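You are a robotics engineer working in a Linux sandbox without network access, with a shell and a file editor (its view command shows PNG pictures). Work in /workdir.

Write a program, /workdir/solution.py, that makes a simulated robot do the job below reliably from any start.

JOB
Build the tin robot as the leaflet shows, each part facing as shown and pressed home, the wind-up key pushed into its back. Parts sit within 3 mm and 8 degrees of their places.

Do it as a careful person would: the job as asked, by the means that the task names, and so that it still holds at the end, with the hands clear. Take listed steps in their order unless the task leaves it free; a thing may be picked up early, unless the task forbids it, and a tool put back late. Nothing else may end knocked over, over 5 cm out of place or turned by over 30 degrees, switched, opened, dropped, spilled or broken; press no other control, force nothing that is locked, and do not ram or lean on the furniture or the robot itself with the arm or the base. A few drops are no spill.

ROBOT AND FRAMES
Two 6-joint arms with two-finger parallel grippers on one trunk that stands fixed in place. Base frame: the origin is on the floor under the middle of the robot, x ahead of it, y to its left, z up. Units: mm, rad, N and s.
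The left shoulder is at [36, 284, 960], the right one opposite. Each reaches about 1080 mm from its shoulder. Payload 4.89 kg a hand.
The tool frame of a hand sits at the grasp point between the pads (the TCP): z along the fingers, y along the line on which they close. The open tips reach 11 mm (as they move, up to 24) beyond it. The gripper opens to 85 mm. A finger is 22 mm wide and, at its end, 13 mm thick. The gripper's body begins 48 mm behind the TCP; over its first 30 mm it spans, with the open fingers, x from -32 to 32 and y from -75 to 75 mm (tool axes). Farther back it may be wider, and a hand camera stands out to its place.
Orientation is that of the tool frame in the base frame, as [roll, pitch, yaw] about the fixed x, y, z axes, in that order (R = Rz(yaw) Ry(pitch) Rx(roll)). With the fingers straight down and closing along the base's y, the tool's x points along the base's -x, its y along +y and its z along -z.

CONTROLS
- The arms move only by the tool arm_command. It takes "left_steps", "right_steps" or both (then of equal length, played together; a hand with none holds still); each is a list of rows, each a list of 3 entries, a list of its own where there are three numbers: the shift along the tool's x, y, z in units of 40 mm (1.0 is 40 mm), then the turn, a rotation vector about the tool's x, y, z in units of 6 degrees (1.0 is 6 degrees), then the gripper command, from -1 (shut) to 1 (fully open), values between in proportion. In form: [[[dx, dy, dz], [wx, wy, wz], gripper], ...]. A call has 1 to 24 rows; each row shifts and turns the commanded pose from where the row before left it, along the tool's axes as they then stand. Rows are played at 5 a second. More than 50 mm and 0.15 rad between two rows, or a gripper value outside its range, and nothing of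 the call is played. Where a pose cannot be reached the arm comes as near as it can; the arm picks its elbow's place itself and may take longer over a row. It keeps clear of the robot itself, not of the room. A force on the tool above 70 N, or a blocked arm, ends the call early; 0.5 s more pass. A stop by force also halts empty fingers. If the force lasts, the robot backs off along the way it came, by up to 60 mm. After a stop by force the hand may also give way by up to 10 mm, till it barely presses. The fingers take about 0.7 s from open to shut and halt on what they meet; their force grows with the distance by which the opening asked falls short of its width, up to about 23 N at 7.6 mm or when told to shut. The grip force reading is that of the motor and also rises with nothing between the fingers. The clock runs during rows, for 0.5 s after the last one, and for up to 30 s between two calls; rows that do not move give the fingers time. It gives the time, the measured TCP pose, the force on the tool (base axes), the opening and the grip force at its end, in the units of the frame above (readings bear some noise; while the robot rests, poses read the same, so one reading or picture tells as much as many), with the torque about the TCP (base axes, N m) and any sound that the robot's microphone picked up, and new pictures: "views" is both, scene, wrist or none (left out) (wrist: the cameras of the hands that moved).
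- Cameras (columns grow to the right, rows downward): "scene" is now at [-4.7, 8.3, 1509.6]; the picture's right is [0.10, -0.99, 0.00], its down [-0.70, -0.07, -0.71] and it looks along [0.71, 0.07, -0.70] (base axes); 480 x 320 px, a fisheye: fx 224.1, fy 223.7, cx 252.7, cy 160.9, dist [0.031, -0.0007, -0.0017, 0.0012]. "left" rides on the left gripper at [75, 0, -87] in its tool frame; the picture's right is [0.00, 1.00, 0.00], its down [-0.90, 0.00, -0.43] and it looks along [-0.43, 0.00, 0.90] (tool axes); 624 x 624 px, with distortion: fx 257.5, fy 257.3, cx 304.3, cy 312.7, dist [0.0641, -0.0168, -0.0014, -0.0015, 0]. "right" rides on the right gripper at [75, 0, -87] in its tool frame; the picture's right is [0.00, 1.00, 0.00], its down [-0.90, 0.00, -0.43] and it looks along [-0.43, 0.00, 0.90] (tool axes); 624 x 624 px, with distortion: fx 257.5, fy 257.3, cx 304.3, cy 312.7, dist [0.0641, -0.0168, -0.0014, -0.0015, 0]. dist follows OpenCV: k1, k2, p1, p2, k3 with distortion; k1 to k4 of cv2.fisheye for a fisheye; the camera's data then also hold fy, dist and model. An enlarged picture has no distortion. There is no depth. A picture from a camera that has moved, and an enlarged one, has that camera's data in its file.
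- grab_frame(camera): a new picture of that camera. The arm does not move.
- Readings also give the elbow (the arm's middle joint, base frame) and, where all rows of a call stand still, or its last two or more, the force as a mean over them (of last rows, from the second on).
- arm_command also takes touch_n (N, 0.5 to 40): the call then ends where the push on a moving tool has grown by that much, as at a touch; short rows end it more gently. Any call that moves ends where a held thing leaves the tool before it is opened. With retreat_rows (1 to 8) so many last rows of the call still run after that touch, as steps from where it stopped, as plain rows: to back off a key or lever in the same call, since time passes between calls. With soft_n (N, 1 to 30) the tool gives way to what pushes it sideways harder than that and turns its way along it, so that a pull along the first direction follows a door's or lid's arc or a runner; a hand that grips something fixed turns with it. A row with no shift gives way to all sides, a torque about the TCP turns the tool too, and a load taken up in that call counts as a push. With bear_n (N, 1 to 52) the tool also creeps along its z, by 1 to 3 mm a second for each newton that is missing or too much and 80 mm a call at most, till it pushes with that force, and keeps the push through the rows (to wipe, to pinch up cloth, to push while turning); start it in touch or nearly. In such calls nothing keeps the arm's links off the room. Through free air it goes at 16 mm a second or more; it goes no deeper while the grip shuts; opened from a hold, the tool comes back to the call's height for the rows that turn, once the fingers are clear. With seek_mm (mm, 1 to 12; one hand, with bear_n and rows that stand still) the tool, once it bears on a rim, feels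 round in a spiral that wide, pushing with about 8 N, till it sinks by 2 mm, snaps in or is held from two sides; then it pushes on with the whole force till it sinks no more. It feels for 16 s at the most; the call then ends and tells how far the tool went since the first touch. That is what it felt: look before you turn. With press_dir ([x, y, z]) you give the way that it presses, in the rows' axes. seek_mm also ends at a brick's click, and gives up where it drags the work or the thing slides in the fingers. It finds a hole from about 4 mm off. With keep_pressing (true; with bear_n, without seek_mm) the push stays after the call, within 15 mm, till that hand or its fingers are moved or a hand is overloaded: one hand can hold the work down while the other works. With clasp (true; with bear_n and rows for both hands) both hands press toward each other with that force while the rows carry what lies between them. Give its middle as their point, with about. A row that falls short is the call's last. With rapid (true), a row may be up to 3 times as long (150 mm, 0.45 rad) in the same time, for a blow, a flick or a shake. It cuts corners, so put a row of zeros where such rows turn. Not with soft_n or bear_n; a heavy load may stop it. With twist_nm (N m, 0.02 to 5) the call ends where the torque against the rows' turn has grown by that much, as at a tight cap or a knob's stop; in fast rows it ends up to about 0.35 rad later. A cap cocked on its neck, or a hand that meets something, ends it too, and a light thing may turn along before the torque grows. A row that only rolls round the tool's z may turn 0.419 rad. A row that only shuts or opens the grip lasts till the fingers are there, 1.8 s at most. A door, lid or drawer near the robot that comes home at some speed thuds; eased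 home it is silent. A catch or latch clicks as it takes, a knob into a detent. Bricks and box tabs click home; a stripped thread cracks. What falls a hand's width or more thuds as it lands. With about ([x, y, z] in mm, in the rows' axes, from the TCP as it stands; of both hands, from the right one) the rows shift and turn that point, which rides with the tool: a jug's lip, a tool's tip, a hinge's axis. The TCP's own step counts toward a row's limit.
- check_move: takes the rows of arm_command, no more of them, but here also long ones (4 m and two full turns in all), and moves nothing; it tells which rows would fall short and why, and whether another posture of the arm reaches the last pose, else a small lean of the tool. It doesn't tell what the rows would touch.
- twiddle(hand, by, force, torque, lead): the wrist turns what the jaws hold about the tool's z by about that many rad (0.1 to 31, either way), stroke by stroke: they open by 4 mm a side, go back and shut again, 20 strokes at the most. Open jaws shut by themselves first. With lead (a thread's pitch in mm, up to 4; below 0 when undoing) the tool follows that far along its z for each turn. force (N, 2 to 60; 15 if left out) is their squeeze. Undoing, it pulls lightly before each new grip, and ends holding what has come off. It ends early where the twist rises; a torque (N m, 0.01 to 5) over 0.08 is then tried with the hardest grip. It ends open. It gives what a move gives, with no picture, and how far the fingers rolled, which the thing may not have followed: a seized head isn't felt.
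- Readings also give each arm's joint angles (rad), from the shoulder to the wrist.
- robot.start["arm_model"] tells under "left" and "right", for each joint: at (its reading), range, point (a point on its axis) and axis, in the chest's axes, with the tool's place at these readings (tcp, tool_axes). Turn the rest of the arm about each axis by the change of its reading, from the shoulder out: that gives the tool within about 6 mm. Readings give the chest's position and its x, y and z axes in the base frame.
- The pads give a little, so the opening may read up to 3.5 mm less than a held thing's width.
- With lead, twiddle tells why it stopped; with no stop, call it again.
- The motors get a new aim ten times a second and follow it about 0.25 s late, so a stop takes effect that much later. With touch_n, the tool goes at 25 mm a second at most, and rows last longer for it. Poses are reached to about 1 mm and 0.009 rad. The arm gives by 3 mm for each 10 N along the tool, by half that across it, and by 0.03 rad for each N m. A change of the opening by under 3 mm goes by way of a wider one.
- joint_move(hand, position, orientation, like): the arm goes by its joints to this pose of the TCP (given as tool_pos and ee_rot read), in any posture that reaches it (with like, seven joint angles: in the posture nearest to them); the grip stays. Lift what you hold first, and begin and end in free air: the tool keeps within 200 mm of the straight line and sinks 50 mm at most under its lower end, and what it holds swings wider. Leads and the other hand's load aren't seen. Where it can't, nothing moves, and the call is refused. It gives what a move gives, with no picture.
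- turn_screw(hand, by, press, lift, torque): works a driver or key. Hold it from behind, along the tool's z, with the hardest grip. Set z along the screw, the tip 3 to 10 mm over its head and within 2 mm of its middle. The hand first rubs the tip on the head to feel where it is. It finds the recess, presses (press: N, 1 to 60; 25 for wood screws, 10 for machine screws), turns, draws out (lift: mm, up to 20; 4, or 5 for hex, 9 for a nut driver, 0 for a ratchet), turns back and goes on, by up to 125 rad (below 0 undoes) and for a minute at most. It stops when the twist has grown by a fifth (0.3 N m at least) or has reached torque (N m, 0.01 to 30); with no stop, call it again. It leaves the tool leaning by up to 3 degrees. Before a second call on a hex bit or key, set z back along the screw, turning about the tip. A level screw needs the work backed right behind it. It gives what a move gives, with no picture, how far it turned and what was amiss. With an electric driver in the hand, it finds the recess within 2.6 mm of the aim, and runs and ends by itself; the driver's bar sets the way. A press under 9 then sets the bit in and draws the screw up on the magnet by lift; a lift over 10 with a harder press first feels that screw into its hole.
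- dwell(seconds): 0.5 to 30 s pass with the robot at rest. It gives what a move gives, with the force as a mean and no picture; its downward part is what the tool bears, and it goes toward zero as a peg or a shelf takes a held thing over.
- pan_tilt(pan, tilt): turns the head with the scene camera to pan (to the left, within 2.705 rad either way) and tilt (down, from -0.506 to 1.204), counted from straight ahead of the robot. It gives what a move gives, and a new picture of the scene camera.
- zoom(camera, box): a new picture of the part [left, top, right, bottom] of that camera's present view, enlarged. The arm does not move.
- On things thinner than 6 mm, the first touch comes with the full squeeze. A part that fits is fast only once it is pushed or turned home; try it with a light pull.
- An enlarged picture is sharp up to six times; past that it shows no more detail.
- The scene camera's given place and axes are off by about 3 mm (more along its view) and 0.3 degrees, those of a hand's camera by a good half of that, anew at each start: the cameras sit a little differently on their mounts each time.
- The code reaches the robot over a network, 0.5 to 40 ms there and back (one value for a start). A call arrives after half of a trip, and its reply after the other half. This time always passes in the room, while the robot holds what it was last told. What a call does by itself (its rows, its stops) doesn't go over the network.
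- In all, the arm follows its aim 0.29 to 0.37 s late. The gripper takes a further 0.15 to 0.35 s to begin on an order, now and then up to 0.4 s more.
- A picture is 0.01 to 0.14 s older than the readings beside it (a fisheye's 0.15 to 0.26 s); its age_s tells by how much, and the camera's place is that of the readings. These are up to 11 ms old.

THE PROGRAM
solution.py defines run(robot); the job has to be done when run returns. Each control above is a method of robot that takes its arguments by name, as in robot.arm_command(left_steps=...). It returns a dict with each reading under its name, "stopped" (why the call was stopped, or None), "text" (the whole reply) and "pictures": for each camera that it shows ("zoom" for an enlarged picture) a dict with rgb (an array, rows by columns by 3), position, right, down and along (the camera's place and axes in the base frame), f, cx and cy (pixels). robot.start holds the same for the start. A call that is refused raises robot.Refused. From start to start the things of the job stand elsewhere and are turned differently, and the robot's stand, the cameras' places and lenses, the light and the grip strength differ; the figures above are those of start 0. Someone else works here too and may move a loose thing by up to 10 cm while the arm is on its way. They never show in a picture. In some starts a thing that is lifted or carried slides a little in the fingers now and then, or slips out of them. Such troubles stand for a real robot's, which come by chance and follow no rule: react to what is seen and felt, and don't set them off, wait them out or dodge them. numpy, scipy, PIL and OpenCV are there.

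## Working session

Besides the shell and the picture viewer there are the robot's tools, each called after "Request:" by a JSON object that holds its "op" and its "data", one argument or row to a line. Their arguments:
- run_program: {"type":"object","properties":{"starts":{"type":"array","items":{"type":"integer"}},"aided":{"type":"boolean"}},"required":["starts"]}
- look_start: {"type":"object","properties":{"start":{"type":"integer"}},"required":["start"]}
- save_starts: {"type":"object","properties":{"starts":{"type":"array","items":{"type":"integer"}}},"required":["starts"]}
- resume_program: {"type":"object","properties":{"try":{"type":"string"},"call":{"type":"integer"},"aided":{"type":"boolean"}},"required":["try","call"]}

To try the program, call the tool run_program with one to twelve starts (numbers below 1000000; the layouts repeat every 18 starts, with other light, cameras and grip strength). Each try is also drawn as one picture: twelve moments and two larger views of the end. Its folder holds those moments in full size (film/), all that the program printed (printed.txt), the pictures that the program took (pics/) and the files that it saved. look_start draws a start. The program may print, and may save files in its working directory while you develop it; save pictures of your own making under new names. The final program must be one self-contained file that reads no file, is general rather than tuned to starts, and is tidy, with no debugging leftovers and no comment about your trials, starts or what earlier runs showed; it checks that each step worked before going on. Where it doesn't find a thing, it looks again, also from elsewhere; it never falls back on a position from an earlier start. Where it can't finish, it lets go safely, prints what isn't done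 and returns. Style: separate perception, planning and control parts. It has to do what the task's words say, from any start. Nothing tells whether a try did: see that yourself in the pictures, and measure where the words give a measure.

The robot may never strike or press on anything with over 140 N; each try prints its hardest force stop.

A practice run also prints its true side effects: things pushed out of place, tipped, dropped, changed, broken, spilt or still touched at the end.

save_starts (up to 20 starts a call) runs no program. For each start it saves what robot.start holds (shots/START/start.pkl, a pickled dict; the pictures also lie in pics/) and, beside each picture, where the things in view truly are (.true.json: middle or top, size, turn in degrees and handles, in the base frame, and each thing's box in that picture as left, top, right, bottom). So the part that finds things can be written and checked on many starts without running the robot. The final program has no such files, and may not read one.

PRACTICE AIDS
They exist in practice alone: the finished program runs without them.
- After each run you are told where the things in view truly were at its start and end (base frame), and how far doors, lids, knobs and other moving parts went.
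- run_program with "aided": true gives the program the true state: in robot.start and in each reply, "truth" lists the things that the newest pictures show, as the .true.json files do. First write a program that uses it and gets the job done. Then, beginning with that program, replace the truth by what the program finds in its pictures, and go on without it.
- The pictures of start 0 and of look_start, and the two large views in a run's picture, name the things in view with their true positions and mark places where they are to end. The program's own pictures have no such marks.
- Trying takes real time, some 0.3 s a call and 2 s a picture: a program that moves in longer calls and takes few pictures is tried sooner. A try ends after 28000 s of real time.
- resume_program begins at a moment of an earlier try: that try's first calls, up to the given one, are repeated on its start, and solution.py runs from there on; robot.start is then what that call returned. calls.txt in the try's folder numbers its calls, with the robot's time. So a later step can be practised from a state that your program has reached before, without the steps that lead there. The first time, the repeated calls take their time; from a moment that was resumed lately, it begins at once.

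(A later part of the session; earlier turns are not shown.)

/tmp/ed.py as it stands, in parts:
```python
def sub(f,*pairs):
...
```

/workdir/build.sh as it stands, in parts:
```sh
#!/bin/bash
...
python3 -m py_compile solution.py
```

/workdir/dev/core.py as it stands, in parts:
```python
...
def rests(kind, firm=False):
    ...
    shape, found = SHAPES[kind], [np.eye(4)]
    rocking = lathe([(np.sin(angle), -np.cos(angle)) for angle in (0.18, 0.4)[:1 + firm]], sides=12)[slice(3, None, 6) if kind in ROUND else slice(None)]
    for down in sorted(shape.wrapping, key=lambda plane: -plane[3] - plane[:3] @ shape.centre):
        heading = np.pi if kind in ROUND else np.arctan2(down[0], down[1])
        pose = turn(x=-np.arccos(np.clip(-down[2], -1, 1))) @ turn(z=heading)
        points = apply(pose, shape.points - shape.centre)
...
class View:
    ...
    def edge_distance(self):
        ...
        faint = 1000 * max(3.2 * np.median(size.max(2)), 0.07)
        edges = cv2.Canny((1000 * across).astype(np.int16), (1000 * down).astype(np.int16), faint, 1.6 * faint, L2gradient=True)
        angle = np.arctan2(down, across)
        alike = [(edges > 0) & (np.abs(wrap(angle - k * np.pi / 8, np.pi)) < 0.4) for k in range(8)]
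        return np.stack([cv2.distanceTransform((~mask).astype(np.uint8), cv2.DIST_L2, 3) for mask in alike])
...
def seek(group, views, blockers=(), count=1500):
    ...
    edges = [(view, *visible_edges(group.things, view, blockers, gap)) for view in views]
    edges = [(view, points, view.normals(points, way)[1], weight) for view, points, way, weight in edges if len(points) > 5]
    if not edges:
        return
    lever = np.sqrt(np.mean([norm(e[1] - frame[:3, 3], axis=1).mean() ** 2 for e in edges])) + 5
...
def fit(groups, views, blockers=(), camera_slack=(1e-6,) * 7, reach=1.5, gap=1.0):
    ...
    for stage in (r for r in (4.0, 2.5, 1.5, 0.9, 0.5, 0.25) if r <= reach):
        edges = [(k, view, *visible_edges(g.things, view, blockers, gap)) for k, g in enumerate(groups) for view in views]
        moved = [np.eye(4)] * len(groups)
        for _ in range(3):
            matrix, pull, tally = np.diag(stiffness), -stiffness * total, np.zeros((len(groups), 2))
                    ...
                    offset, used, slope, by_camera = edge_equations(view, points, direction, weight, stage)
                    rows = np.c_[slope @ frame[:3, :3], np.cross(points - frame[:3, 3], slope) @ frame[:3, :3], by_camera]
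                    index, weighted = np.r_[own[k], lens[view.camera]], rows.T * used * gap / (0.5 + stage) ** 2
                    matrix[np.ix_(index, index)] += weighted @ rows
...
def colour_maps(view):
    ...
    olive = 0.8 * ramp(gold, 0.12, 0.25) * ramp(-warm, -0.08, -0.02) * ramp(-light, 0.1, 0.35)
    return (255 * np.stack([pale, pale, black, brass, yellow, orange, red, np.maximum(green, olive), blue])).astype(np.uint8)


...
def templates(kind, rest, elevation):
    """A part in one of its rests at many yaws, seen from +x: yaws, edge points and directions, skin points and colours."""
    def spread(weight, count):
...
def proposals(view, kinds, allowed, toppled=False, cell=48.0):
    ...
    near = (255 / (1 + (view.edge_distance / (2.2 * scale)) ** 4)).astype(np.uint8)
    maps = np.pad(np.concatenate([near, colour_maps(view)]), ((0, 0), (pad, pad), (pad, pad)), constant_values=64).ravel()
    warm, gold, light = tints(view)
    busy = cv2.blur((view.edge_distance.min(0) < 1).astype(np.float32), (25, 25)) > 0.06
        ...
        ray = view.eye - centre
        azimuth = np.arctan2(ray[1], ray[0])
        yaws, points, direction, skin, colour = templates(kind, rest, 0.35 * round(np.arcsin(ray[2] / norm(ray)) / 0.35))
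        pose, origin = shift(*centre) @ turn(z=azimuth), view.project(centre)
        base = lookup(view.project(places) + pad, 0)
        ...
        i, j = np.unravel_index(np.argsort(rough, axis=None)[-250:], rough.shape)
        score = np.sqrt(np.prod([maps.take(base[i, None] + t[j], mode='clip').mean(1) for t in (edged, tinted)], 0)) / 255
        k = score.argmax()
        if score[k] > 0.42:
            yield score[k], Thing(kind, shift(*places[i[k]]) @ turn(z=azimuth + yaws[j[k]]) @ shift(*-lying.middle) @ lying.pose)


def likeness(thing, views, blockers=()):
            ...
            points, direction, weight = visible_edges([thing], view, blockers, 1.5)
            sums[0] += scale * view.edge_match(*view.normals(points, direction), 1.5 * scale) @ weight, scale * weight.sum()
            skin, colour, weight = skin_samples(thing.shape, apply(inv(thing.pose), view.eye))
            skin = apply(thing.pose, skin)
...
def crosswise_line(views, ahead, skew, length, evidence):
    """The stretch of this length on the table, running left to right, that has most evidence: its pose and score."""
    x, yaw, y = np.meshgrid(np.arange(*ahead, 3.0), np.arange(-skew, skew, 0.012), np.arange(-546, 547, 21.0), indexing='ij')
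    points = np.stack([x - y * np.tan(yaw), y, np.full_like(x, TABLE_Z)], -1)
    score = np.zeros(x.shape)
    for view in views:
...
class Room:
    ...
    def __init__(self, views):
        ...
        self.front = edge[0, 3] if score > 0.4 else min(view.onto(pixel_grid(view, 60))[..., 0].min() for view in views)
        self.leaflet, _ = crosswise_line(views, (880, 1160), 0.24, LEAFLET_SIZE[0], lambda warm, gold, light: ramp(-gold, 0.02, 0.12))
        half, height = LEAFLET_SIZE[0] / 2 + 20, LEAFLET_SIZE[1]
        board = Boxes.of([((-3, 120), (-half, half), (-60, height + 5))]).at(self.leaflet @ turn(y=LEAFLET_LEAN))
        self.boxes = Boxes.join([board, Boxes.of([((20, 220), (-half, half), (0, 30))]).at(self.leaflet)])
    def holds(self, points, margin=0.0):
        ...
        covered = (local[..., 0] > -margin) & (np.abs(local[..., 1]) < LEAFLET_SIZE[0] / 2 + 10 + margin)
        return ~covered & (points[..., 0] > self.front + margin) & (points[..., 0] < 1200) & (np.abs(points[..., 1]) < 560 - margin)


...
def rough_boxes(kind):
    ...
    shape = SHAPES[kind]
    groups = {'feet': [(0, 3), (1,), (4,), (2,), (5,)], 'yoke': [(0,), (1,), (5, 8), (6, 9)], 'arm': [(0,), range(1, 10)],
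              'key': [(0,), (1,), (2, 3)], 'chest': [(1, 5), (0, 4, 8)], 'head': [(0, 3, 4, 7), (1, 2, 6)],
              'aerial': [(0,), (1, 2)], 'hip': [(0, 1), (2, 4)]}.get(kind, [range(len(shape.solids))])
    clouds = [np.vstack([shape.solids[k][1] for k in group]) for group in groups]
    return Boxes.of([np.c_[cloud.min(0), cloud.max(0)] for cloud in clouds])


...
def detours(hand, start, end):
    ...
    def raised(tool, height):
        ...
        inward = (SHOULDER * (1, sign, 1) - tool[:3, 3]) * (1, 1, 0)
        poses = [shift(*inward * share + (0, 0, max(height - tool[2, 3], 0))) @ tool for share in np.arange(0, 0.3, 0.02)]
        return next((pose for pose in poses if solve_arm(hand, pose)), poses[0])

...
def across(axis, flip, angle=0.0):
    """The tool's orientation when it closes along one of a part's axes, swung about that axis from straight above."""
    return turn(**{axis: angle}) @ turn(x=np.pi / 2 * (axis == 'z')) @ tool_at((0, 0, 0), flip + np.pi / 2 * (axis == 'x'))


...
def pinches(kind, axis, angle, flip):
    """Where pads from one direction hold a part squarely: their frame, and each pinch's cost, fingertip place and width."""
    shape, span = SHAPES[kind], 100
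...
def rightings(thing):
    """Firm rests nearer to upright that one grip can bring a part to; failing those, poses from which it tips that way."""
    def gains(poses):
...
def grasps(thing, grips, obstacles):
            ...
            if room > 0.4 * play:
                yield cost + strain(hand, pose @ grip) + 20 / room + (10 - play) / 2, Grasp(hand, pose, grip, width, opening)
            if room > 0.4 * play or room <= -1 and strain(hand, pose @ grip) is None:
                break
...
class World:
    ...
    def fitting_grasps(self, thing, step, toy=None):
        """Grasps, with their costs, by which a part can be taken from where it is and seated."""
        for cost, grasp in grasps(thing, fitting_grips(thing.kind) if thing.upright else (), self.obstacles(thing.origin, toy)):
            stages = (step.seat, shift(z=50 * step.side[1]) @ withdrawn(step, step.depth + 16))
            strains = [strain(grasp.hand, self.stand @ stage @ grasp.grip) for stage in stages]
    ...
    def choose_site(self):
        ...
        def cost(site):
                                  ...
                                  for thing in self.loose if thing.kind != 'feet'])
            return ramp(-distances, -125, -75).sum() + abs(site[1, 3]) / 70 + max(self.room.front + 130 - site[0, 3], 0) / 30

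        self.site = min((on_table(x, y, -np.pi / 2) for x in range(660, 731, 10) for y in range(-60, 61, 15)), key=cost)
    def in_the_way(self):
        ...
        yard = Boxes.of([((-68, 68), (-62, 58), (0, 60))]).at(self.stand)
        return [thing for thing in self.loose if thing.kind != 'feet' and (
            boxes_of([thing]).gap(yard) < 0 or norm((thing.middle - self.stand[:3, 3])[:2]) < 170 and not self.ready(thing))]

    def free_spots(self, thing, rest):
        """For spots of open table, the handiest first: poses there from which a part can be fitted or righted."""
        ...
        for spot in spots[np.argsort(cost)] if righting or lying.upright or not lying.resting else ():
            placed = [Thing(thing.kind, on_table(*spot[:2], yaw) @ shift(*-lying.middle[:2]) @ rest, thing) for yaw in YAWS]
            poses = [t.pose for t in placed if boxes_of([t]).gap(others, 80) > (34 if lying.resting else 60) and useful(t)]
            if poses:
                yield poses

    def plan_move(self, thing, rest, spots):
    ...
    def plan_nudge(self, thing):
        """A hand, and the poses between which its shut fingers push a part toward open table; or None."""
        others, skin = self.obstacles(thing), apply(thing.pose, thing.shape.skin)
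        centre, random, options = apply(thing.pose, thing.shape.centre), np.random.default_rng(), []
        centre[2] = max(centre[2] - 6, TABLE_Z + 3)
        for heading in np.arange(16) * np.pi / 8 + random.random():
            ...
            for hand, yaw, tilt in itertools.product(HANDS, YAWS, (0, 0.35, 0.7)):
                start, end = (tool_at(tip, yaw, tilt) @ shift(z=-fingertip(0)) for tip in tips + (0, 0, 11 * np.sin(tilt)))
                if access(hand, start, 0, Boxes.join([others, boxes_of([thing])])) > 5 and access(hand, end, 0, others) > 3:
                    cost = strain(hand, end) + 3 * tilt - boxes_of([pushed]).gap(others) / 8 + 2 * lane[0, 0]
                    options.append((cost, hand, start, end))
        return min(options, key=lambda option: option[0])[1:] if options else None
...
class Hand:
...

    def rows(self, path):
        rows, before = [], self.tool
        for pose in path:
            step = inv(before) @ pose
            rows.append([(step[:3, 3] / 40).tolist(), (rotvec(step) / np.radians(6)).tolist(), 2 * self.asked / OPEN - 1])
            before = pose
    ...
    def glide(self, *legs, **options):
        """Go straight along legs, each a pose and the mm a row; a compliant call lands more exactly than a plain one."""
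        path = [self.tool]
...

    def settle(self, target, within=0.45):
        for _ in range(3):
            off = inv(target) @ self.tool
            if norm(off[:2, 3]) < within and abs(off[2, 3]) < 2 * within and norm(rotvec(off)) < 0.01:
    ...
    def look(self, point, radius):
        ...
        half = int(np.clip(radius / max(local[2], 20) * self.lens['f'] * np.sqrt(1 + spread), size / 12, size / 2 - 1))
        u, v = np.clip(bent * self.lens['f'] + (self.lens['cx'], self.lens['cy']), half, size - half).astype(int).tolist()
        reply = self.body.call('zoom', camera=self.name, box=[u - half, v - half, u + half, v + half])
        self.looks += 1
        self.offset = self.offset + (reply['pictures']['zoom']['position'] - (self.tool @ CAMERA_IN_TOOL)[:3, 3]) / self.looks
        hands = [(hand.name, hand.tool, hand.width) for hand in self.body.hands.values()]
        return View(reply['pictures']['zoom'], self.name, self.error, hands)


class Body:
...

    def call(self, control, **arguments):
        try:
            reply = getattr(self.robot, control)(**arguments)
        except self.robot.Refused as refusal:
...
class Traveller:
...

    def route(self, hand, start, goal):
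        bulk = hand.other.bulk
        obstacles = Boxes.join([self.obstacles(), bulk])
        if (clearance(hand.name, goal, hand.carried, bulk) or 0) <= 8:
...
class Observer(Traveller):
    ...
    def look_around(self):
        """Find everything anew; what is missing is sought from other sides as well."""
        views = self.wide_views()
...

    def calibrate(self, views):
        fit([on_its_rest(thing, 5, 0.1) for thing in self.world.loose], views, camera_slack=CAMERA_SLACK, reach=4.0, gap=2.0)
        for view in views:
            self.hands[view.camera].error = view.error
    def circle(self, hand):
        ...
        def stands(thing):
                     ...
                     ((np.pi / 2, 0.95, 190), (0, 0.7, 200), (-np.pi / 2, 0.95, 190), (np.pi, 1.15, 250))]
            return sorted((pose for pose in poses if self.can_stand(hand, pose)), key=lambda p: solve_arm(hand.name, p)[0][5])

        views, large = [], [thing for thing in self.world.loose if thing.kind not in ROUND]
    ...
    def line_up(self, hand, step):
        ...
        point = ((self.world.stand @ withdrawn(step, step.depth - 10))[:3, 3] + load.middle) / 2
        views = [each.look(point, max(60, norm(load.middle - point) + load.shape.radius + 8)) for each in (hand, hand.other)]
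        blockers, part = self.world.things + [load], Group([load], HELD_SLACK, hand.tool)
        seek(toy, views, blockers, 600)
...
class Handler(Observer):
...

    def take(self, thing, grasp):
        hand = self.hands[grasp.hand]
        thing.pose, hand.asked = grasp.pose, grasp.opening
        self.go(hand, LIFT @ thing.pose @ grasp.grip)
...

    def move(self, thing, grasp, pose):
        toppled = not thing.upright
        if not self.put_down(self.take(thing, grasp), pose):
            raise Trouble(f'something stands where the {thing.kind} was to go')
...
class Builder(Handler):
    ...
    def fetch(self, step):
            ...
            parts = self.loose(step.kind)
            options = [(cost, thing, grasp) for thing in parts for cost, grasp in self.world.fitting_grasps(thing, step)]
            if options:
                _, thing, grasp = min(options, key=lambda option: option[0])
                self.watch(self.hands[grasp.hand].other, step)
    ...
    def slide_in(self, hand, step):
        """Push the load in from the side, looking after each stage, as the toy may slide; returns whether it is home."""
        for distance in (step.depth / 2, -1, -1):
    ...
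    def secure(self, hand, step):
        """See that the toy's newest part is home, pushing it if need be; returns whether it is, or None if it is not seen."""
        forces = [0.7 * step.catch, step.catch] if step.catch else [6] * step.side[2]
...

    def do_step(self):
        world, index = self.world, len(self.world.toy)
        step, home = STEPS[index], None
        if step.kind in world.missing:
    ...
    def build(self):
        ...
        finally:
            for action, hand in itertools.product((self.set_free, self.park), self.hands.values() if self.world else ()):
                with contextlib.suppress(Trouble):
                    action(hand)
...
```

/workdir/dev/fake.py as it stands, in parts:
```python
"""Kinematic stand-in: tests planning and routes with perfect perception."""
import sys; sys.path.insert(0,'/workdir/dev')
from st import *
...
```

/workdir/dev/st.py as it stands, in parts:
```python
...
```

```bash
cd /workdir; cp dev/core.py /tmp/core_before.py; cat > /tmp/tidy.py <<'EOF'
import sys; sys.path.insert(0,'/workdir/dev')
from ed import sub
sub('a_shapes.py',
"""    rocking = lathe([(np.sin(angle), -np.cos(angle)) for angle in (0.18, 0.4)[:1 + firm]], sides=12)[slice(3, None, 6) if kind in ROUND else slice(None)]
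""",
"""    rocking = lathe([(np.sin(angle), -np.cos(angle)) for angle in (0.18, 0.4)[:1 + firm]], sides=12)
    if kind in ROUND:
        rocking = rocking[3::6]
""")
sub('b_fit.py',
"""        edges = cv2.Canny((1000 * across).astype(np.int16), (1000 * down).astype(np.int16), faint, 1.6 * faint, L2gradient=True)
""",
"""        edges = cv2.Canny((1000 * across).astype(np.int16), (1000 * down).astype(np.int16),
                          faint, 1.6 * faint, L2gradient=True)
""",
"""    edges = [(view, points, view.normals(points, way)[1], weight) for view, points, way, weight in edges if len(points) > 5]
""",
"""    edges = [(view, points, view.normals(points, way)[1], weight)
             for view, points, way, weight in edges if len(points) > 5]
""",
"""        edges = [(k, view, *visible_edges(g.things, view, blockers, gap)) for k, g in enumerate(groups) for view in views]
""",
"""        edges = [(k, view, *visible_edges(g.things, view, blockers, gap))
                 for k, g in enumerate(groups) for view in views]
""",
"""                    rows = np.c_[slope @ frame[:3, :3], np.cross(points - frame[:3, 3], slope) @ frame[:3, :3], by_camera]
""",
"""                    by_turn = np.cross(points - frame[:3, 3], slope)
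                    rows = np.c_[slope @ frame[:3, :3], by_turn @ frame[:3, :3], by_camera]
""")
sub('c_find.py',
"""    return (255 * np.stack([pale, pale, black, brass, yellow, orange, red, np.maximum(green, olive), blue])).astype(np.uint8)
""",
"""    maps = np.stack([pale, pale, black, brass, yellow, orange, red, np.maximum(green, olive), blue])
    return (255 * maps).astype(np.uint8)
""",
'''"""A part in one of its rests at many yaws, seen from +x: yaws, edge points and directions, skin points and colours."""''',
'''"""A part in a rest at many yaws, seen from +x: yaws, edge points and directions, skin points and colours."""''',
"""    maps = np.pad(np.concatenate([near, colour_maps(view)]), ((0, 0), (pad, pad), (pad, pad)), constant_values=64).ravel()
""",
"""    maps = np.concatenate([near, colour_maps(view)])
    maps = np.pad(maps, ((0, 0), (pad, pad), (pad, pad)), constant_values=64).ravel()
""",
"""        azimuth = np.arctan2(ray[1], ray[0])
        yaws, points, direction, skin, colour = templates(kind, rest, 0.35 * round(np.arcsin(ray[2] / norm(ray)) / 0.35))
""",
"""        azimuth, elevation = np.arctan2(ray[1], ray[0]), np.arcsin(ray[2] / norm(ray))
        yaws, points, direction, skin, colour = templates(kind, rest, 0.35 * round(elevation / 0.35))
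""",
"""        score = np.sqrt(np.prod([maps.take(base[i, None] + t[j], mode='clip').mean(1) for t in (edged, tinted)], 0)) / 255
""",
"""        matches = [maps.take(base[i, None] + offsets[j], mode='clip').mean(1) for offsets in (edged, tinted)]
        score = np.sqrt(np.prod(matches, 0)) / 255
""",
"""            yield score[k], Thing(kind, shift(*places[i[k]]) @ turn(z=azimuth + yaws[j[k]]) @ shift(*-lying.middle) @ lying.pose)
""",
"""            place = shift(*places[i[k]]) @ turn(z=azimuth + yaws[j[k]])
            yield score[k], Thing(kind, place @ shift(*-lying.middle) @ lying.pose)
""",
"""            sums[0] += scale * view.edge_match(*view.normals(points, direction), 1.5 * scale) @ weight, scale * weight.sum()
""",
"""            match = view.edge_match(*view.normals(points, direction), 1.5 * scale)
            sums[0] += scale * match @ weight, scale * weight.sum()
""",
"""    x, yaw, y = np.meshgrid(np.arange(*ahead, 3.0), np.arange(-skew, skew, 0.012), np.arange(-546, 547, 21.0), indexing='ij')
""",
"""    x, yaw, y = np.meshgrid(np.arange(*ahead, 3.0), np.arange(-skew, skew, 0.012), np.arange(-546, 547, 21.0),
                            indexing='ij')
""",
"""        self.leaflet, _ = crosswise_line(views, (880, 1160), 0.24, LEAFLET_SIZE[0], lambda warm, gold, light: ramp(-gold, 0.02, 0.12))
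""",
"""        self.leaflet, _ = crosswise_line(views, (880, 1160), 0.24, LEAFLET_SIZE[0],
                                         lambda warm, gold, light: ramp(-gold, 0.02, 0.12))
""",
"""        return ~covered & (points[..., 0] > self.front + margin) & (points[..., 0] < 1200) & (np.abs(points[..., 1]) < 560 - margin)
""",
"""        x, y = points[..., 0], points[..., 1]
        return ~covered & (x > self.front + margin) & (x < 1200) & (np.abs(y) < 560 - margin)
""")
sub('d_plan.py',
"""    groups = {'feet': [(0, 3), (1,), (4,), (2,), (5,)], 'yoke': [(0,), (1,), (5, 8), (6, 9)], 'arm': [(0,), range(1, 10)],
              'key': [(0,), (1,), (2, 3)], 'chest': [(1, 5), (0, 4, 8)], 'head': [(0, 3, 4, 7), (1, 2, 6)],
              'aerial': [(0,), (1, 2)], 'hip': [(0, 1), (2, 4)]}.get(kind, [range(len(shape.solids))])
""",
"""    groups = {
        'feet': [(0, 3), (1,), (4,), (2,), (5,)], 'yoke': [(0,), (1,), (5, 8), (6, 9)], 'arm': [(0,), range(1, 10)],
        'key': [(0,), (1,), (2, 3)], 'chest': [(1, 5), (0, 4, 8)], 'head': [(0, 3, 4, 7), (1, 2, 6)],
        'aerial': [(0,), (1, 2)], 'hip': [(0, 1), (2, 4)],
    }.get(kind, [range(len(shape.solids))])
""",
"""        poses = [shift(*inward * share + (0, 0, max(height - tool[2, 3], 0))) @ tool for share in np.arange(0, 0.3, 0.02)]
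""",
"""        rise = (0, 0, max(height - tool[2, 3], 0))
        poses = [shift(*inward * share + rise) @ tool for share in np.arange(0, 0.3, 0.02)]
""")
sub('e_grasp.py',
"""    return turn(**{axis: angle}) @ turn(x=np.pi / 2 * (axis == 'z')) @ tool_at((0, 0, 0), flip + np.pi / 2 * (axis == 'x'))
""",
"""    above = tool_at((0, 0, 0), flip + np.pi / 2 * (axis == 'x'))
    return turn(**{axis: angle}) @ turn(x=np.pi / 2 * (axis == 'z')) @ above
""",
'''"""Where pads from one direction hold a part squarely: their frame, and each pinch's cost, fingertip place and width."""''',
'''"""Where pads from one direction hold a part squarely: their frame, and each pinch's cost, place and width."""''',
'''"""Firm rests nearer to upright that one grip can bring a part to; failing those, poses from which it tips that way."""''',
'''"""Firm rests nearer to upright that one grip can bring a part to; else poses from which it tips that way."""''',
"""                yield cost + strain(hand, pose @ grip) + 20 / room + (10 - play) / 2, Grasp(hand, pose, grip, width, opening)
""",
"""                total = cost + strain(hand, pose @ grip) + 20 / room + (10 - play) / 2
                yield total, Grasp(hand, pose, grip, width, opening)
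""",
"""        for cost, grasp in grasps(thing, fitting_grips(thing.kind) if thing.upright else (), self.obstacles(thing.origin, toy)):
""",
"""        grips = fitting_grips(thing.kind) if thing.upright else ()
        for cost, grasp in grasps(thing, grips, self.obstacles(thing.origin, toy)):
""",
"""            return ramp(-distances, -125, -75).sum() + abs(site[1, 3]) / 70 + max(self.room.front + 130 - site[0, 3], 0) / 30
""",
"""            near_edge = max(self.room.front + 130 - site[0, 3], 0)
            return ramp(-distances, -125, -75).sum() + abs(site[1, 3]) / 70 + near_edge / 30
""",
"""        return [thing for thing in self.loose if thing.kind != 'feet' and (
            boxes_of([thing]).gap(yard) < 0 or norm((thing.middle - self.stand[:3, 3])[:2]) < 170 and not self.ready(thing))]
""",
"""        return [thing for thing in self.loose if thing.kind != 'feet' and (
            boxes_of([thing]).gap(yard) < 0 or
            norm((thing.middle - self.stand[:3, 3])[:2]) < 170 and not self.ready(thing))]
""",
"""            placed = [Thing(thing.kind, on_table(*spot[:2], yaw) @ shift(*-lying.middle[:2]) @ rest, thing) for yaw in YAWS]
            poses = [t.pose for t in placed if boxes_of([t]).gap(others, 80) > (34 if lying.resting else 60) and useful(t)]
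""",
"""            placed = [Thing(thing.kind, on_table(*spot[:2], yaw) @ shift(*-lying.middle[:2]) @ rest, thing)
                      for yaw in YAWS]
            poses = [t.pose for t in placed
                     if boxes_of([t]).gap(others, 80) > (34 if lying.resting else 60) and useful(t)]
""",
"""                start, end = (tool_at(tip, yaw, tilt) @ shift(z=-fingertip(0)) for tip in tips + (0, 0, 11 * np.sin(tilt)))
                if access(hand, start, 0, Boxes.join([others, boxes_of([thing])])) > 5 and access(hand, end, 0, others) > 3:
""",
"""                start, end = (tool_at(tip, yaw, tilt) @ shift(z=-fingertip(0))
                              for tip in tips + (0, 0, 11 * np.sin(tilt)))
                if access(hand, start, 0, self.obstacles()) > 5 and access(hand, end, 0, others) > 3:
""".replace("self.obstacles()", "everything"),
"""        others, skin = self.obstacles(thing), apply(thing.pose, thing.shape.skin)
""",
"""        others, skin = self.obstacles(thing), apply(thing.pose, thing.shape.skin)
        everything = Boxes.join([others, boxes_of([thing])])
""")
sub('f_control.py',
"""    def rows(self, path):
        rows, before = [], self.tool
""",
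"""    def rows(self, path):
        \"\"\"The rows of an arm command that lead through these poses.\"\"\"
        rows, before, gripper = [], self.tool, 2 * self.asked / OPEN - 1
""",
"""(rotvec(step) / np.radians(6)).tolist(), 2 * self.asked / OPEN - 1])""",
"""(rotvec(step) / np.radians(6)).tolist(), gripper])""",
'''"""Go straight along legs, each a pose and the mm a row; a compliant call lands more exactly than a plain one."""''',
'''"""Go straight and compliantly along legs, each a pose and the mm a row."""''',
"""        u, v = np.clip(bent * self.lens['f'] + (self.lens['cx'], self.lens['cy']), half, size - half).astype(int).tolist()
        reply = self.body.call('zoom', camera=self.name, box=[u - half, v - half, u + half, v + half])
        self.looks += 1
        self.offset = self.offset + (reply['pictures']['zoom']['position'] - (self.tool @ CAMERA_IN_TOOL)[:3, 3]) / self.looks
        hands = [(hand.name, hand.tool, hand.width) for hand in self.body.hands.values()]
        return View(reply['pictures']['zoom'], self.name, self.error, hands)
""",
"""        pixel = bent * self.lens['f'] + (self.lens['cx'], self.lens['cy'])
        u, v = np.clip(pixel, half, size - half).astype(int).tolist()
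        reply = self.body.call('zoom', camera=self.name, box=[u - half, v - half, u + half, v + half])
        picture = reply['pictures']['zoom']
        self.looks += 1
        self.offset = self.offset + (picture['position'] - (self.tool @ CAMERA_IN_TOOL)[:3, 3]) / self.looks
        hands = [(hand.name, hand.tool, hand.width) for hand in self.body.hands.values()]
        return View(picture, self.name, self.error, hands)
""",
"""    def call(self, control, **arguments):
""",
"""    def call(self, control, **arguments):
        \"\"\"Use one of the robot's controls, and note what was heard.\"\"\"
""",
"""    def settle(self, target, within=0.45):
""",
"""    def settle(self, target, within=0.45):
        \"\"\"Correct the tool's pose till it reads as the target.\"\"\"
""")
sub('g_job.py',
"""        fit([on_its_rest(thing, 5, 0.1) for thing in self.world.loose], views, camera_slack=CAMERA_SLACK, reach=4.0, gap=2.0)
""",
"""        groups = [on_its_rest(thing, 5, 0.1) for thing in self.world.loose]
        fit(groups, views, camera_slack=CAMERA_SLACK, reach=4.0, gap=2.0)
""",
"""            return sorted((pose for pose in poses if self.can_stand(hand, pose)), key=lambda p: solve_arm(hand.name, p)[0][5])
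""",
"""            poses = [pose for pose in poses if self.can_stand(hand, pose)]
            return sorted(poses, key=lambda pose: solve_arm(hand.name, pose)[0][5])
""",
"""        views = [each.look(point, max(60, norm(load.middle - point) + load.shape.radius + 8)) for each in (hand, hand.other)]
""",
"""        radius = max(60, norm(load.middle - point) + load.shape.radius + 8)
        views = [each.look(point, radius) for each in (hand, hand.other)]
""",
"""            options = [(cost, thing, grasp) for thing in parts for cost, grasp in self.world.fitting_grasps(thing, step)]
""",
"""            options = [(cost, thing, grasp) for thing in parts
                       for cost, grasp in self.world.fitting_grasps(thing, step)]
""",
'''"""Push the load in from the side, looking after each stage, as the toy may slide; returns whether it is home."""''',
'''"""Push the load in from the side, looking between stages as the toy may slide; returns whether it is home."""''',
'''"""See that the toy's newest part is home, pushing it if need be; returns whether it is, or None if it is not seen."""''',
'''"""See that the toy's newest part is home, pushing it if need be; returns whether it is, or None if unseen."""''',
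"""            for action, hand in itertools.product((self.set_free, self.park), self.hands.values() if self.world else ()):
""",
"""            hands = self.hands.values() if self.world else ()
            for action, hand in itertools.product((self.set_free, self.park), hands):
""",
"""    def route(self, hand, start, goal):
""",
"""    def route(self, hand, start, goal):
        \"\"\"A free path, slower and over open table with a load; or None.\"\"\"
""",
"""    def take(self, thing, grasp):
""",
"""    def take(self, thing, grasp):
        \"\"\"Measure a part from above and shut the fingers on it; returns the hand.\"\"\"
""",
"""    def move(self, thing, grasp, pose):
""",
"""    def move(self, thing, grasp, pose):
        \"\"\"Take a part and set it down at a pose; one that was righted is examined again.\"\"\"
""",
"""    def do_step(self):
""",
"""    def do_step(self):
        \"\"\"Add the leaflet's next part to the toy, and see that it sits.\"\"\"
""",
"""    def calibrate(self, views):
""",
"""    def calibrate(self, views):
        \"\"\"Fit the loose parts and both cameras' errors together.\"\"\"
""")
EOF
python3 /tmp/tidy.py && ./build.sh && awk 'length>120' solution.py | wc -l; python3 - <<'EOF'
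import ast,difflib
def norm(p):
    t=ast.parse(open(p).read())
    for n in ast.walk(t):
        if isinstance(n,(ast.FunctionDef,ast.ClassDef,ast.Module)) and ast.get_docstring(n): n.body=n.body[1:] or [ast.Pass()]
    return ast.unparse(t).splitlines()
for l in difflib.unified_diff(norm('/tmp/core_before.py'),norm('/workdir/solution.py'),n=0,lineterm=''):
    if not l.startswith('@@'): print(l[:190])
EOF
```

```text
0
--- 
+++ 
-    rocking = lathe([(np.sin(angle), -np.cos(angle)) for angle in (0.18, 0.4)[:1 + firm]], sides=12)[slice(3, None, 6) if kind in ROUND else slice(None)]
+    rocking = lathe([(np.sin(angle), -np.cos(angle)) for angle in (0.18, 0.4)[:1 + firm]], sides=12)
+    if kind in ROUND:
+        rocking = rocking[3::6]
-                    rows = np.c_[slope @ frame[:3, :3], np.cross(points - frame[:3, 3], slope) @ frame[:3, :3], by_camera]
+                    by_turn = np.cross(points - frame[:3, 3], slope)
+                    rows = np.c_[slope @ frame[:3, :3], by_turn @ frame[:3, :3], by_camera]
-    return (255 * np.stack([pale, pale, black, brass, yellow, orange, red, np.maximum(green, olive), blue])).astype(np.uint8)
+    maps = np.stack([pale, pale, black, brass, yellow, orange, red, np.maximum(green, olive), blue])
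+    return (255 * maps).astype(np.uint8)
-    maps = np.pad(np.concatenate([near, colour_maps(view)]), ((0, 0), (pad, pad), (pad, pad)), constant_values=64).ravel()
+    maps = np.concatenate([near, colour_maps(view)])
+    maps = np.pad(maps, ((0, 0), (pad, pad), (pad, pad)), constant_values=64).ravel()
-        azimuth = np.arctan2(ray[1], ray[0])
-        yaws, points, direction, skin, colour = templates(kind, rest, 0.35 * round(np.arcsin(ray[2] / norm(ray)) / 0.35))
+        azimuth, elevation = (np.arctan2(ray[1], ray[0]), np.arcsin(ray[2] / norm(ray)))
+        yaws, points, direction, skin, colour = templates(kind, rest, 0.35 * round(elevation / 0.35))
-        score = np.sqrt(np.prod([maps.take(base[i, None] + t[j], mode='clip').mean(1) for t in (edged, tinted)], 0)) / 255
+        matches = [maps.take(base[i, None] + offsets[j], mode='clip').mean(1) for offsets in (edged, tinted)]
+        score = np.sqrt(np.prod(matches, 0)) / 255
-            yield (score[k], Thing(kind, shift(*places[i[k]]) @ turn(z=azimuth + yaws[j[k]]) @ shift(*-lying.middle) @ lying.pose))
+            place = shift(*places[i[k]]) @ turn(z=azimuth + yaws[j[k]])
+            yield (score[k], Thing(kind, place @ shift(*-lying.middle) @ lying.pose))
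-            sums[0] += (scale * view.edge_match(*view.normals(points, direction), 1.5 * scale) @ weight, scale * weight.sum())
+            match = view.edge_match(*view.normals(points, direction), 1.5 * scale)
+            sums[0] += (scale * match @ weight, scale * weight.sum())
-        return ~covered & (points[..., 0] > self.front + margin) & (points[..., 0] < 1200) & (np.abs(points[..., 1]) < 560 - margin)
+        x, y = (points[..., 0], points[..., 1])
+        return ~covered & (x > self.front + margin) & (x < 1200) & (np.abs(y) < 560 - margin)
-        poses = [shift(*inward * share + (0, 0, max(height - tool[2, 3], 0))) @ tool for share in np.arange(0, 0.3, 0.02)]
+        rise = (0, 0, max(height - tool[2, 3], 0))
+        poses = [shift(*inward * share + rise) @ tool for share in np.arange(0, 0.3, 0.02)]
-    return turn(**{axis: angle}) @ turn(x=np.pi / 2 * (axis == 'z')) @ tool_at((0, 0, 0), flip + np.pi / 2 * (axis == 'x'))
+    above = tool_at((0, 0, 0), flip + np.pi / 2 * (axis == 'x'))
+    return turn(**{axis: angle}) @ turn(x=np.pi / 2 * (axis == 'z')) @ above
-                yield (cost + strain(hand, pose @ grip) + 20 / room + (10 - play) / 2, Grasp(hand, pose, grip, width, opening))
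+                total = cost + strain(hand, pose @ grip) + 20 / room + (10 - play) / 2
+                yield (total, Grasp(hand, pose, grip, width, opening))
-        for cost, grasp in grasps(thing, fitting_grips(thing.kind) if thing.upright else (), self.obstacles(thing.origin, toy)):
+        grips = fitting_grips(thing.kind) if thing.upright else ()
+        for cost, grasp in grasps(thing, grips, self.obstacles(thing.origin, toy)):
-            return ramp(-distances, -125, -75).sum() + abs(site[1, 3]) / 70 + max(self.room.front + 130 - site[0, 3], 0) / 30
+            near_edge = max(self.room.front + 130 - site[0, 3], 0)
+            return ramp(-distances, -125, -75).sum() + abs(site[1, 3]) / 70 + near_edge / 30
+        everything = Boxes.join([others, boxes_of([thing])])
-                if access(hand, start, 0, Boxes.join([others, boxes_of([thing])])) > 5 and access(hand, end, 0, others) > 3:
+                if access(hand, start, 0, everything) > 5 and access(hand, end, 0, others) > 3:
-        rows, before = ([], self.tool)
+        rows, before, gripper = ([], self.tool, 2 * self.asked / OPEN - 1)
-            rows.append([(step[:3, 3] / 40).tolist(), (rotvec(step) / np.radians(6)).tolist(), 2 * self.asked / OPEN - 1])
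+            rows.append([(step[:3, 3] / 40).tolist(), (rotvec(step) / np.radians(6)).tolist(), gripper])
-        u, v = np.clip(bent * self.lens['f'] + (self.lens['cx'], self.lens['cy']), half, size - half).astype(int).tolist()
+        pixel = bent * self.lens['f'] + (self.lens['cx'], self.lens['cy'])
+        u, v = np.clip(pixel, half, size - half).astype(int).tolist()
+        picture = reply['pictures']['zoom']
-        self.offset = self.offset + (reply['pictures']['zoom']['position'] - (self.tool @ CAMERA_IN_TOOL)[:3, 3]) / self.looks
+        self.offset = self.offset + (picture['position'] - (self.tool @ CAMERA_IN_TOOL)[:3, 3]) / self.looks
-        return View(reply['pictures']['zoom'], self.name, self.error, hands)
+        return View(picture, self.name, self.error, hands)
-        fit([on_its_rest(thing, 5, 0.1) for thing in self.world.loose], views, camera_slack=CAMERA_SLACK, reach=4.0, gap=2.0)
+        groups = [on_its_rest(thing, 5, 0.1) for thing in self.world.loose]
+        fit(groups, views, camera_slack=CAMERA_SLACK, reach=4.0, gap=2.0)
-            return sorted((pose for pose in poses if self.can_stand(hand, pose)), key=lambda p: solve_arm(hand.name, p)[0][5])
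+            poses = [pose for pose in poses if self.can_stand(hand, pose)]
+            return sorted(poses, key=lambda pose: solve_arm(hand.name, pose)[0][5])
-        views = [each.look(point, max(60, norm(load.middle - point) + load.shape.radius + 8)) for each in (hand, hand.other)]
+        radius = max(60, norm(load.middle - point) + load.shape.radius + 8)
+        views = [each.look(point, radius) for each in (hand, hand.other)]
-            for action, hand in itertools.product((self.set_free, self.park), self.hands.values() if self.world else ()):
+            hands = self.hands.values() if self.world else ()
+            for action, hand in itertools.product((self.set_free, self.park), hands):
```

```bash
cd /workdir; cp -r src dev/src_033; ./build.sh dev; timeout 500 python3 dev/fake.py "range(14,16)" 2>&1 | tail -8
```

```text
14 parts 18 t 615 calls 258 pics 100 takes 21 parks 3 cpu 8 [] 
15 parts 18 t 705 calls 286 pics 106 takes 23 parks 8 cpu 13 [] 
```

Request:
{"op": "run_program", "data": {
  "starts": [14,15,16,17]
}}

```text
start 14: the program ran to its end; ended at 886 s after 426 calls; force stops 0; side effects: none; picture: runs/033_start14/film.png
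truly, at the start (base frame, mm): robot foot unit middle [757.0, 108.0, 781.0], turned -155.0 degrees; ribbed leg middle [826.0, -17.0, 767.0], turned -39.0 degrees; ribbed leg middle [773.0, -22.0, 767.0], turned 98.0 degrees; clockwork motor middle [856.0, -85.0, 762.0], turned -112.0 degrees; dial panel middle [946.0, -137.0, 761.0], turned 153.0 degrees; wind-up key middle [648.0, 131.0, 747.0], turned 151.0 degrees; neck collar middle [649.0, 266.0, 744.0], turned -138.0 degrees; toe lamp middle [807.0, 355.0, 747.0], turned 9.0 degrees; toe lamp middle [664.0, -192.0, 747.0], turned -125.0 degrees; hip block middle [756.0, 246.0, 752.0], turned 68.0 degrees; chest shell middle [906.0, 429.0, 771.0], turned 44.0 degrees; shoulder yoke middle [875.0, 216.0, 765.0], turned 96.0 degrees; claw arm middle [697.0, 345.0, 752.0], turned -94.0 degrees; claw arm middle [672.0, -284.0, 752.0], turned 119.0 degrees; robot head middle [886.0, 85.0, 761.0], turned -28.0 degrees; head beacon middle [740.0, -74.0, 749.0], turned 141.0 degrees
truly, at the end (base frame, mm): robot foot unit middle [711.0, 0.0, 781.0], turned -89.0 degrees; ribbed leg middle [718.0, -22.0, 783.0], turned -121.0 degrees; ribbed leg middle [717.0, 22.0, 783.0], turned 162.0 degrees; clockwork motor middle [717.0, 0.0, 848.0], turned -89.0 degrees; dial panel middle [685.0, -1.0, 859.0], turned -89.0 degrees; wind-up key middle [743.0, 0.0, 855.0], turned -89.0 degrees; neck collar middle [718.0, 0.0, 901.0], turned 146.0 degrees; toe lamp middle [687.0, -22.0, 763.0], turned 30.0 degrees; toe lamp middle [686.0, 22.0, 763.0], turned -140.0 degrees; hip block middle [716.0, 0.0, 822.0], turned -89.0 degrees; chest shell middle [714.0, 0.0, 857.0], turned -89.0 degrees; shoulder yoke middle [717.0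, 0.0, 892.0], turned -89.0 degrees; claw arm middle [692.0, -52.0, 884.0], turned -89.0 degrees; claw arm middle [690.0, 51.0, 884.0], turned -89.0 degrees; robot head middle [717.0, 0.0, 927.0], turned -89.0 degrees; head beacon middle [717.0, 0.0, 951.0], turned 135.0 degrees
Trouble: the beacon slipped.
Not fitted: nothing.
Fitted, but not known to be home: nothing.
parts 18 time 885.7 calls 426 cpu 117

start 15: the program ran to its end; ended at 901 s after 442 calls; force stops 0; side effects: none; picture: runs/033_start15/film.png
truly, at the start (base frame, mm): robot foot unit middle [670.0, -194.0, 781.0], turned -61.0 degrees; ribbed leg middle [666.0, 32.0, 767.0], turned -108.0 degrees; ribbed leg middle [874.0, -39.0, 767.0], turned 136.0 degrees; clockwork motor middle [726.0, -296.0, 762.0], turned -157.0 degrees; dial panel middle [801.0, -471.0, 761.0], turned 162.0 degrees; wind-up key middle [646.0, -297.0, 747.0], turned 61.0 degrees; neck collar middle [681.0, -499.0, 744.0], turned -145.0 degrees; toe lamp middle [567.0, -88.0, 747.0], turned -104.0 degrees; toe lamp middle [582.0, -236.0, 747.0], turned 91.0 degrees; hip block middle [664.0, 144.0, 752.0], turned -106.0 degrees; chest shell middle [780.0, 128.0, 771.0], turned 17.0 degrees; shoulder yoke middle [892.0, 122.0, 765.0], turned 73.0 degrees; claw arm middle [803.0, -93.0, 752.0], turned -22.0 degrees; claw arm middle [773.0, -373.0, 752.0], turned 89.0 degrees; robot head middle [663.0, -42.0, 761.0], turned 0.0 degrees; head beacon middle [871.0, -308.0, 749.0], turned -104.0 degrees
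truly, at the end (base frame, mm): robot foot unit middle [691.0, 1.0, 781.0], turned -90.0 degrees; ribbed leg middle [697.0, 23.0, 783.0], turned 165.0 degrees; ribbed leg middle [697.0, -21.0, 783.0], turned -130.0 degrees; clockwork motor middle [697.0, 1.0, 848.0], turned -90.0 degrees; dial panel middle [664.0, 1.0, 859.0], turned -90.0 degrees; wind-up key middle [723.0, 1.0, 855.0], turned -89.0 degrees; neck collar middle [696.0, 1.0, 901.0], turned -24.0 degrees; toe lamp middle [666.0, 23.0, 763.0], turned -121.0 degrees; toe lamp middle [666.0, -21.0, 763.0], turned 78.0 degrees; hip block middle [695.0, 1.0, 822.0], turned -90.0 degrees; chest shell middle [693.0, 1.0, 857.0], turned -90.0 degrees; shoulder yoke middle [697.0, 1.0, 892.0], turned 91.0 degrees; claw arm middle [672.0, -52.0, 884.0], turned -89.0 degrees; claw arm middle [670.0, 53.0, 884.0], turned -90.0 degrees; robot head middle [697.0, 1.0, 927.0], turned -89.0 degrees; head beacon middle [697.0, 1.0, 951.0], turned -68.0 degrees
Trouble: the feet is not where it should be.
Not fitted: nothing.
Fitted, but not known to be home: nothing.
parts 18 time 900.8 calls 442 cpu 133

start 16: the program ran to its end; ended at 1141 s after 488 calls; force stops 0; side effects: none; picture: runs/033_start16/film.png
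truly, at the start (base frame, mm): robot foot unit middle [758.0, -119.0, 781.0], turned 73.0 degrees; ribbed leg middle [747.0, 143.0, 767.0], turned -66.0 degrees; ribbed leg middle [874.0, -294.0, 767.0], turned 174.0 degrees; clockwork motor middle [847.0, -128.0, 762.0], turned 129.0 degrees; dial panel middle [978.0, -355.0, 761.0], turned 0.0 degrees; wind-up key middle [621.0, -235.0, 747.0], turned -7.0 degrees; neck collar middle [858.0, -219.0, 744.0], turned -124.0 degrees; toe lamp middle [704.0, 265.0, 747.0], turned 179.0 degrees; toe lamp middle [766.0, -295.0, 747.0], turned -106.0 degrees; hip block middle [974.0, 194.0, 752.0], turned 146.0 degrees; chest shell middle [857.0, 303.0, 771.0], turned -38.0 degrees; shoulder yoke middle [907.0, 14.0, 765.0], turned -125.0 degrees; claw arm middle [660.0, 50.0, 752.0], turned -12.0 degrees; claw arm middle [646.0, -442.0, 752.0], turned 41.0 degrees; robot head middle [963.0, -147.0, 761.0], turned -162.0 degrees; head beacon middle [709.0, -300.0, 749.0], turned -67.0 degrees
truly, at the end (base frame, mm): robot foot unit middle [721.0, 1.0, 781.0], turned -90.0 degrees; ribbed leg middle [727.0, -21.0, 783.0], turned -127.0 degrees; ribbed leg middle [728.0, 22.0, 783.0], turned -98.0 degrees; dial panel middle [695.0, 1.0, 859.0], turned -91.0 degrees; wind-up key middle [753.0, 0.0, 855.0], turned -90.0 degrees; neck collar middle [727.0, 1.0, 901.0], turned -30.0 degrees; toe lamp middle [696.0, 23.0, 763.0], turned 171.0 degrees; toe lamp middle [696.0, -21.0, 763.0], turned -67.0 degrees; hip block middle [725.0, 1.0, 822.0], turned -91.0 degrees; chest shell middle [724.0, 1.0, 857.0], turned -91.0 degrees; shoulder yoke middle [727.0, 1.0, 892.0], turned -91.0 degrees; claw arm middle [702.0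, 54.0, 884.0], turned -91.0 degrees; claw arm middle [700.0, -51.0, 884.0], turned -91.0 degrees; robot head middle [727.0, 1.0, 927.0], turned -91.0 degrees; head beacon middle [727.0, 1.0, 951.0], turned 21.0 degrees; aerial middle [727.0, -18.0, 960.0], turned 96.0 degrees
Trouble: the leg is not where it should be.
Trouble: the chest slipped.
Trouble: the yoke slipped.
Not fitted: nothing.
Fitted, but not known to be home: nothing.
parts 18 time 1140.7 calls 488 cpu 255

start 17: the program ran to its end; ended at 888 s after 428 calls; force stops 0; side effects: none; picture: runs/033_start17/film.png
truly, at the start (base frame, mm): robot foot unit middle [837.0, -179.0, 781.0], turned -173.0 degrees; ribbed leg middle [870.0, 326.0, 767.0], turned -130.0 degrees; ribbed leg middle [690.0, -330.0, 767.0], turned -59.0 degrees; clockwork motor middle [867.0, -300.0, 762.0], turned -176.0 degrees; dial panel middle [803.0, -66.0, 761.0], turned -129.0 degrees; wind-up key middle [693.0, -38.0, 747.0], turned 13.0 degrees; neck collar middle [933.0, -260.0, 744.0], turned 12.0 degrees; toe lamp middle [809.0, -6.0, 747.0], turned 157.0 degrees; toe lamp middle [824.0, 70.0, 747.0], turned 56.0 degrees; hip block middle [704.0, 82.0, 752.0], turned -12.0 degrees; chest shell middle [874.0, -14.0, 771.0], turned -98.0 degrees; shoulder yoke middle [853.0, 209.0, 765.0], turned -72.0 degrees; claw arm middle [667.0, 432.0, 752.0], turned 42.0 degrees; claw arm middle [1057.0, -292.0, 752.0], turned 95.0 degrees; robot head middle [676.0, -218.0, 761.0], turned -86.0 degrees; head beacon middle [926.0, -308.0, 749.0], turned -155.0 degrees
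truly, at the end (base frame, mm): robot foot unit middle [682.0, -1.0, 781.0], turned -89.0 degrees; ribbed leg middle [688.0, -23.0, 783.0], turned 134.0 degrees; ribbed leg middle [687.0, 21.0, 783.0], turned 30.0 degrees; dial panel middle [655.0, -2.0, 859.0], turned -89.0 degrees; wind-up key middle [713.0, 0.0, 855.0], turned -89.0 degrees; neck collar middle [687.0, -1.0, 901.0], turned 67.0 degrees; toe lamp middle [657.0, -23.0, 763.0], turned -167.0 degrees; toe lamp middle [656.0, 21.0, 763.0], turned 111.0 degrees; hip block middle [686.0, -1.0, 822.0], turned -89.0 degrees; chest shell middle [684.0, -1.0, 857.0], turned -89.0 degrees; shoulder yoke middle [688.0, -1.0, 892.0], turned -89.0 degrees; claw arm middle [660.0, 51.0, 884.0], turned -89.0 degrees; claw arm middle [663.0, -54.0, 884.0], turned -88.0 degrees; robot head middle [688.0, -1.0, 927.0], turned -89.0 degrees; head beacon middle [688.0, -1.0, 951.0], turned -72.0 degrees; aerial middle [687.0, 17.0, 960.0], turned -154.0 degrees
Trouble: the fingers did not find the lamp.
Not fitted: nothing.
Fitted, but not known to be home: nothing.
parts 18 time 888.3 calls 428 cpu 122
```

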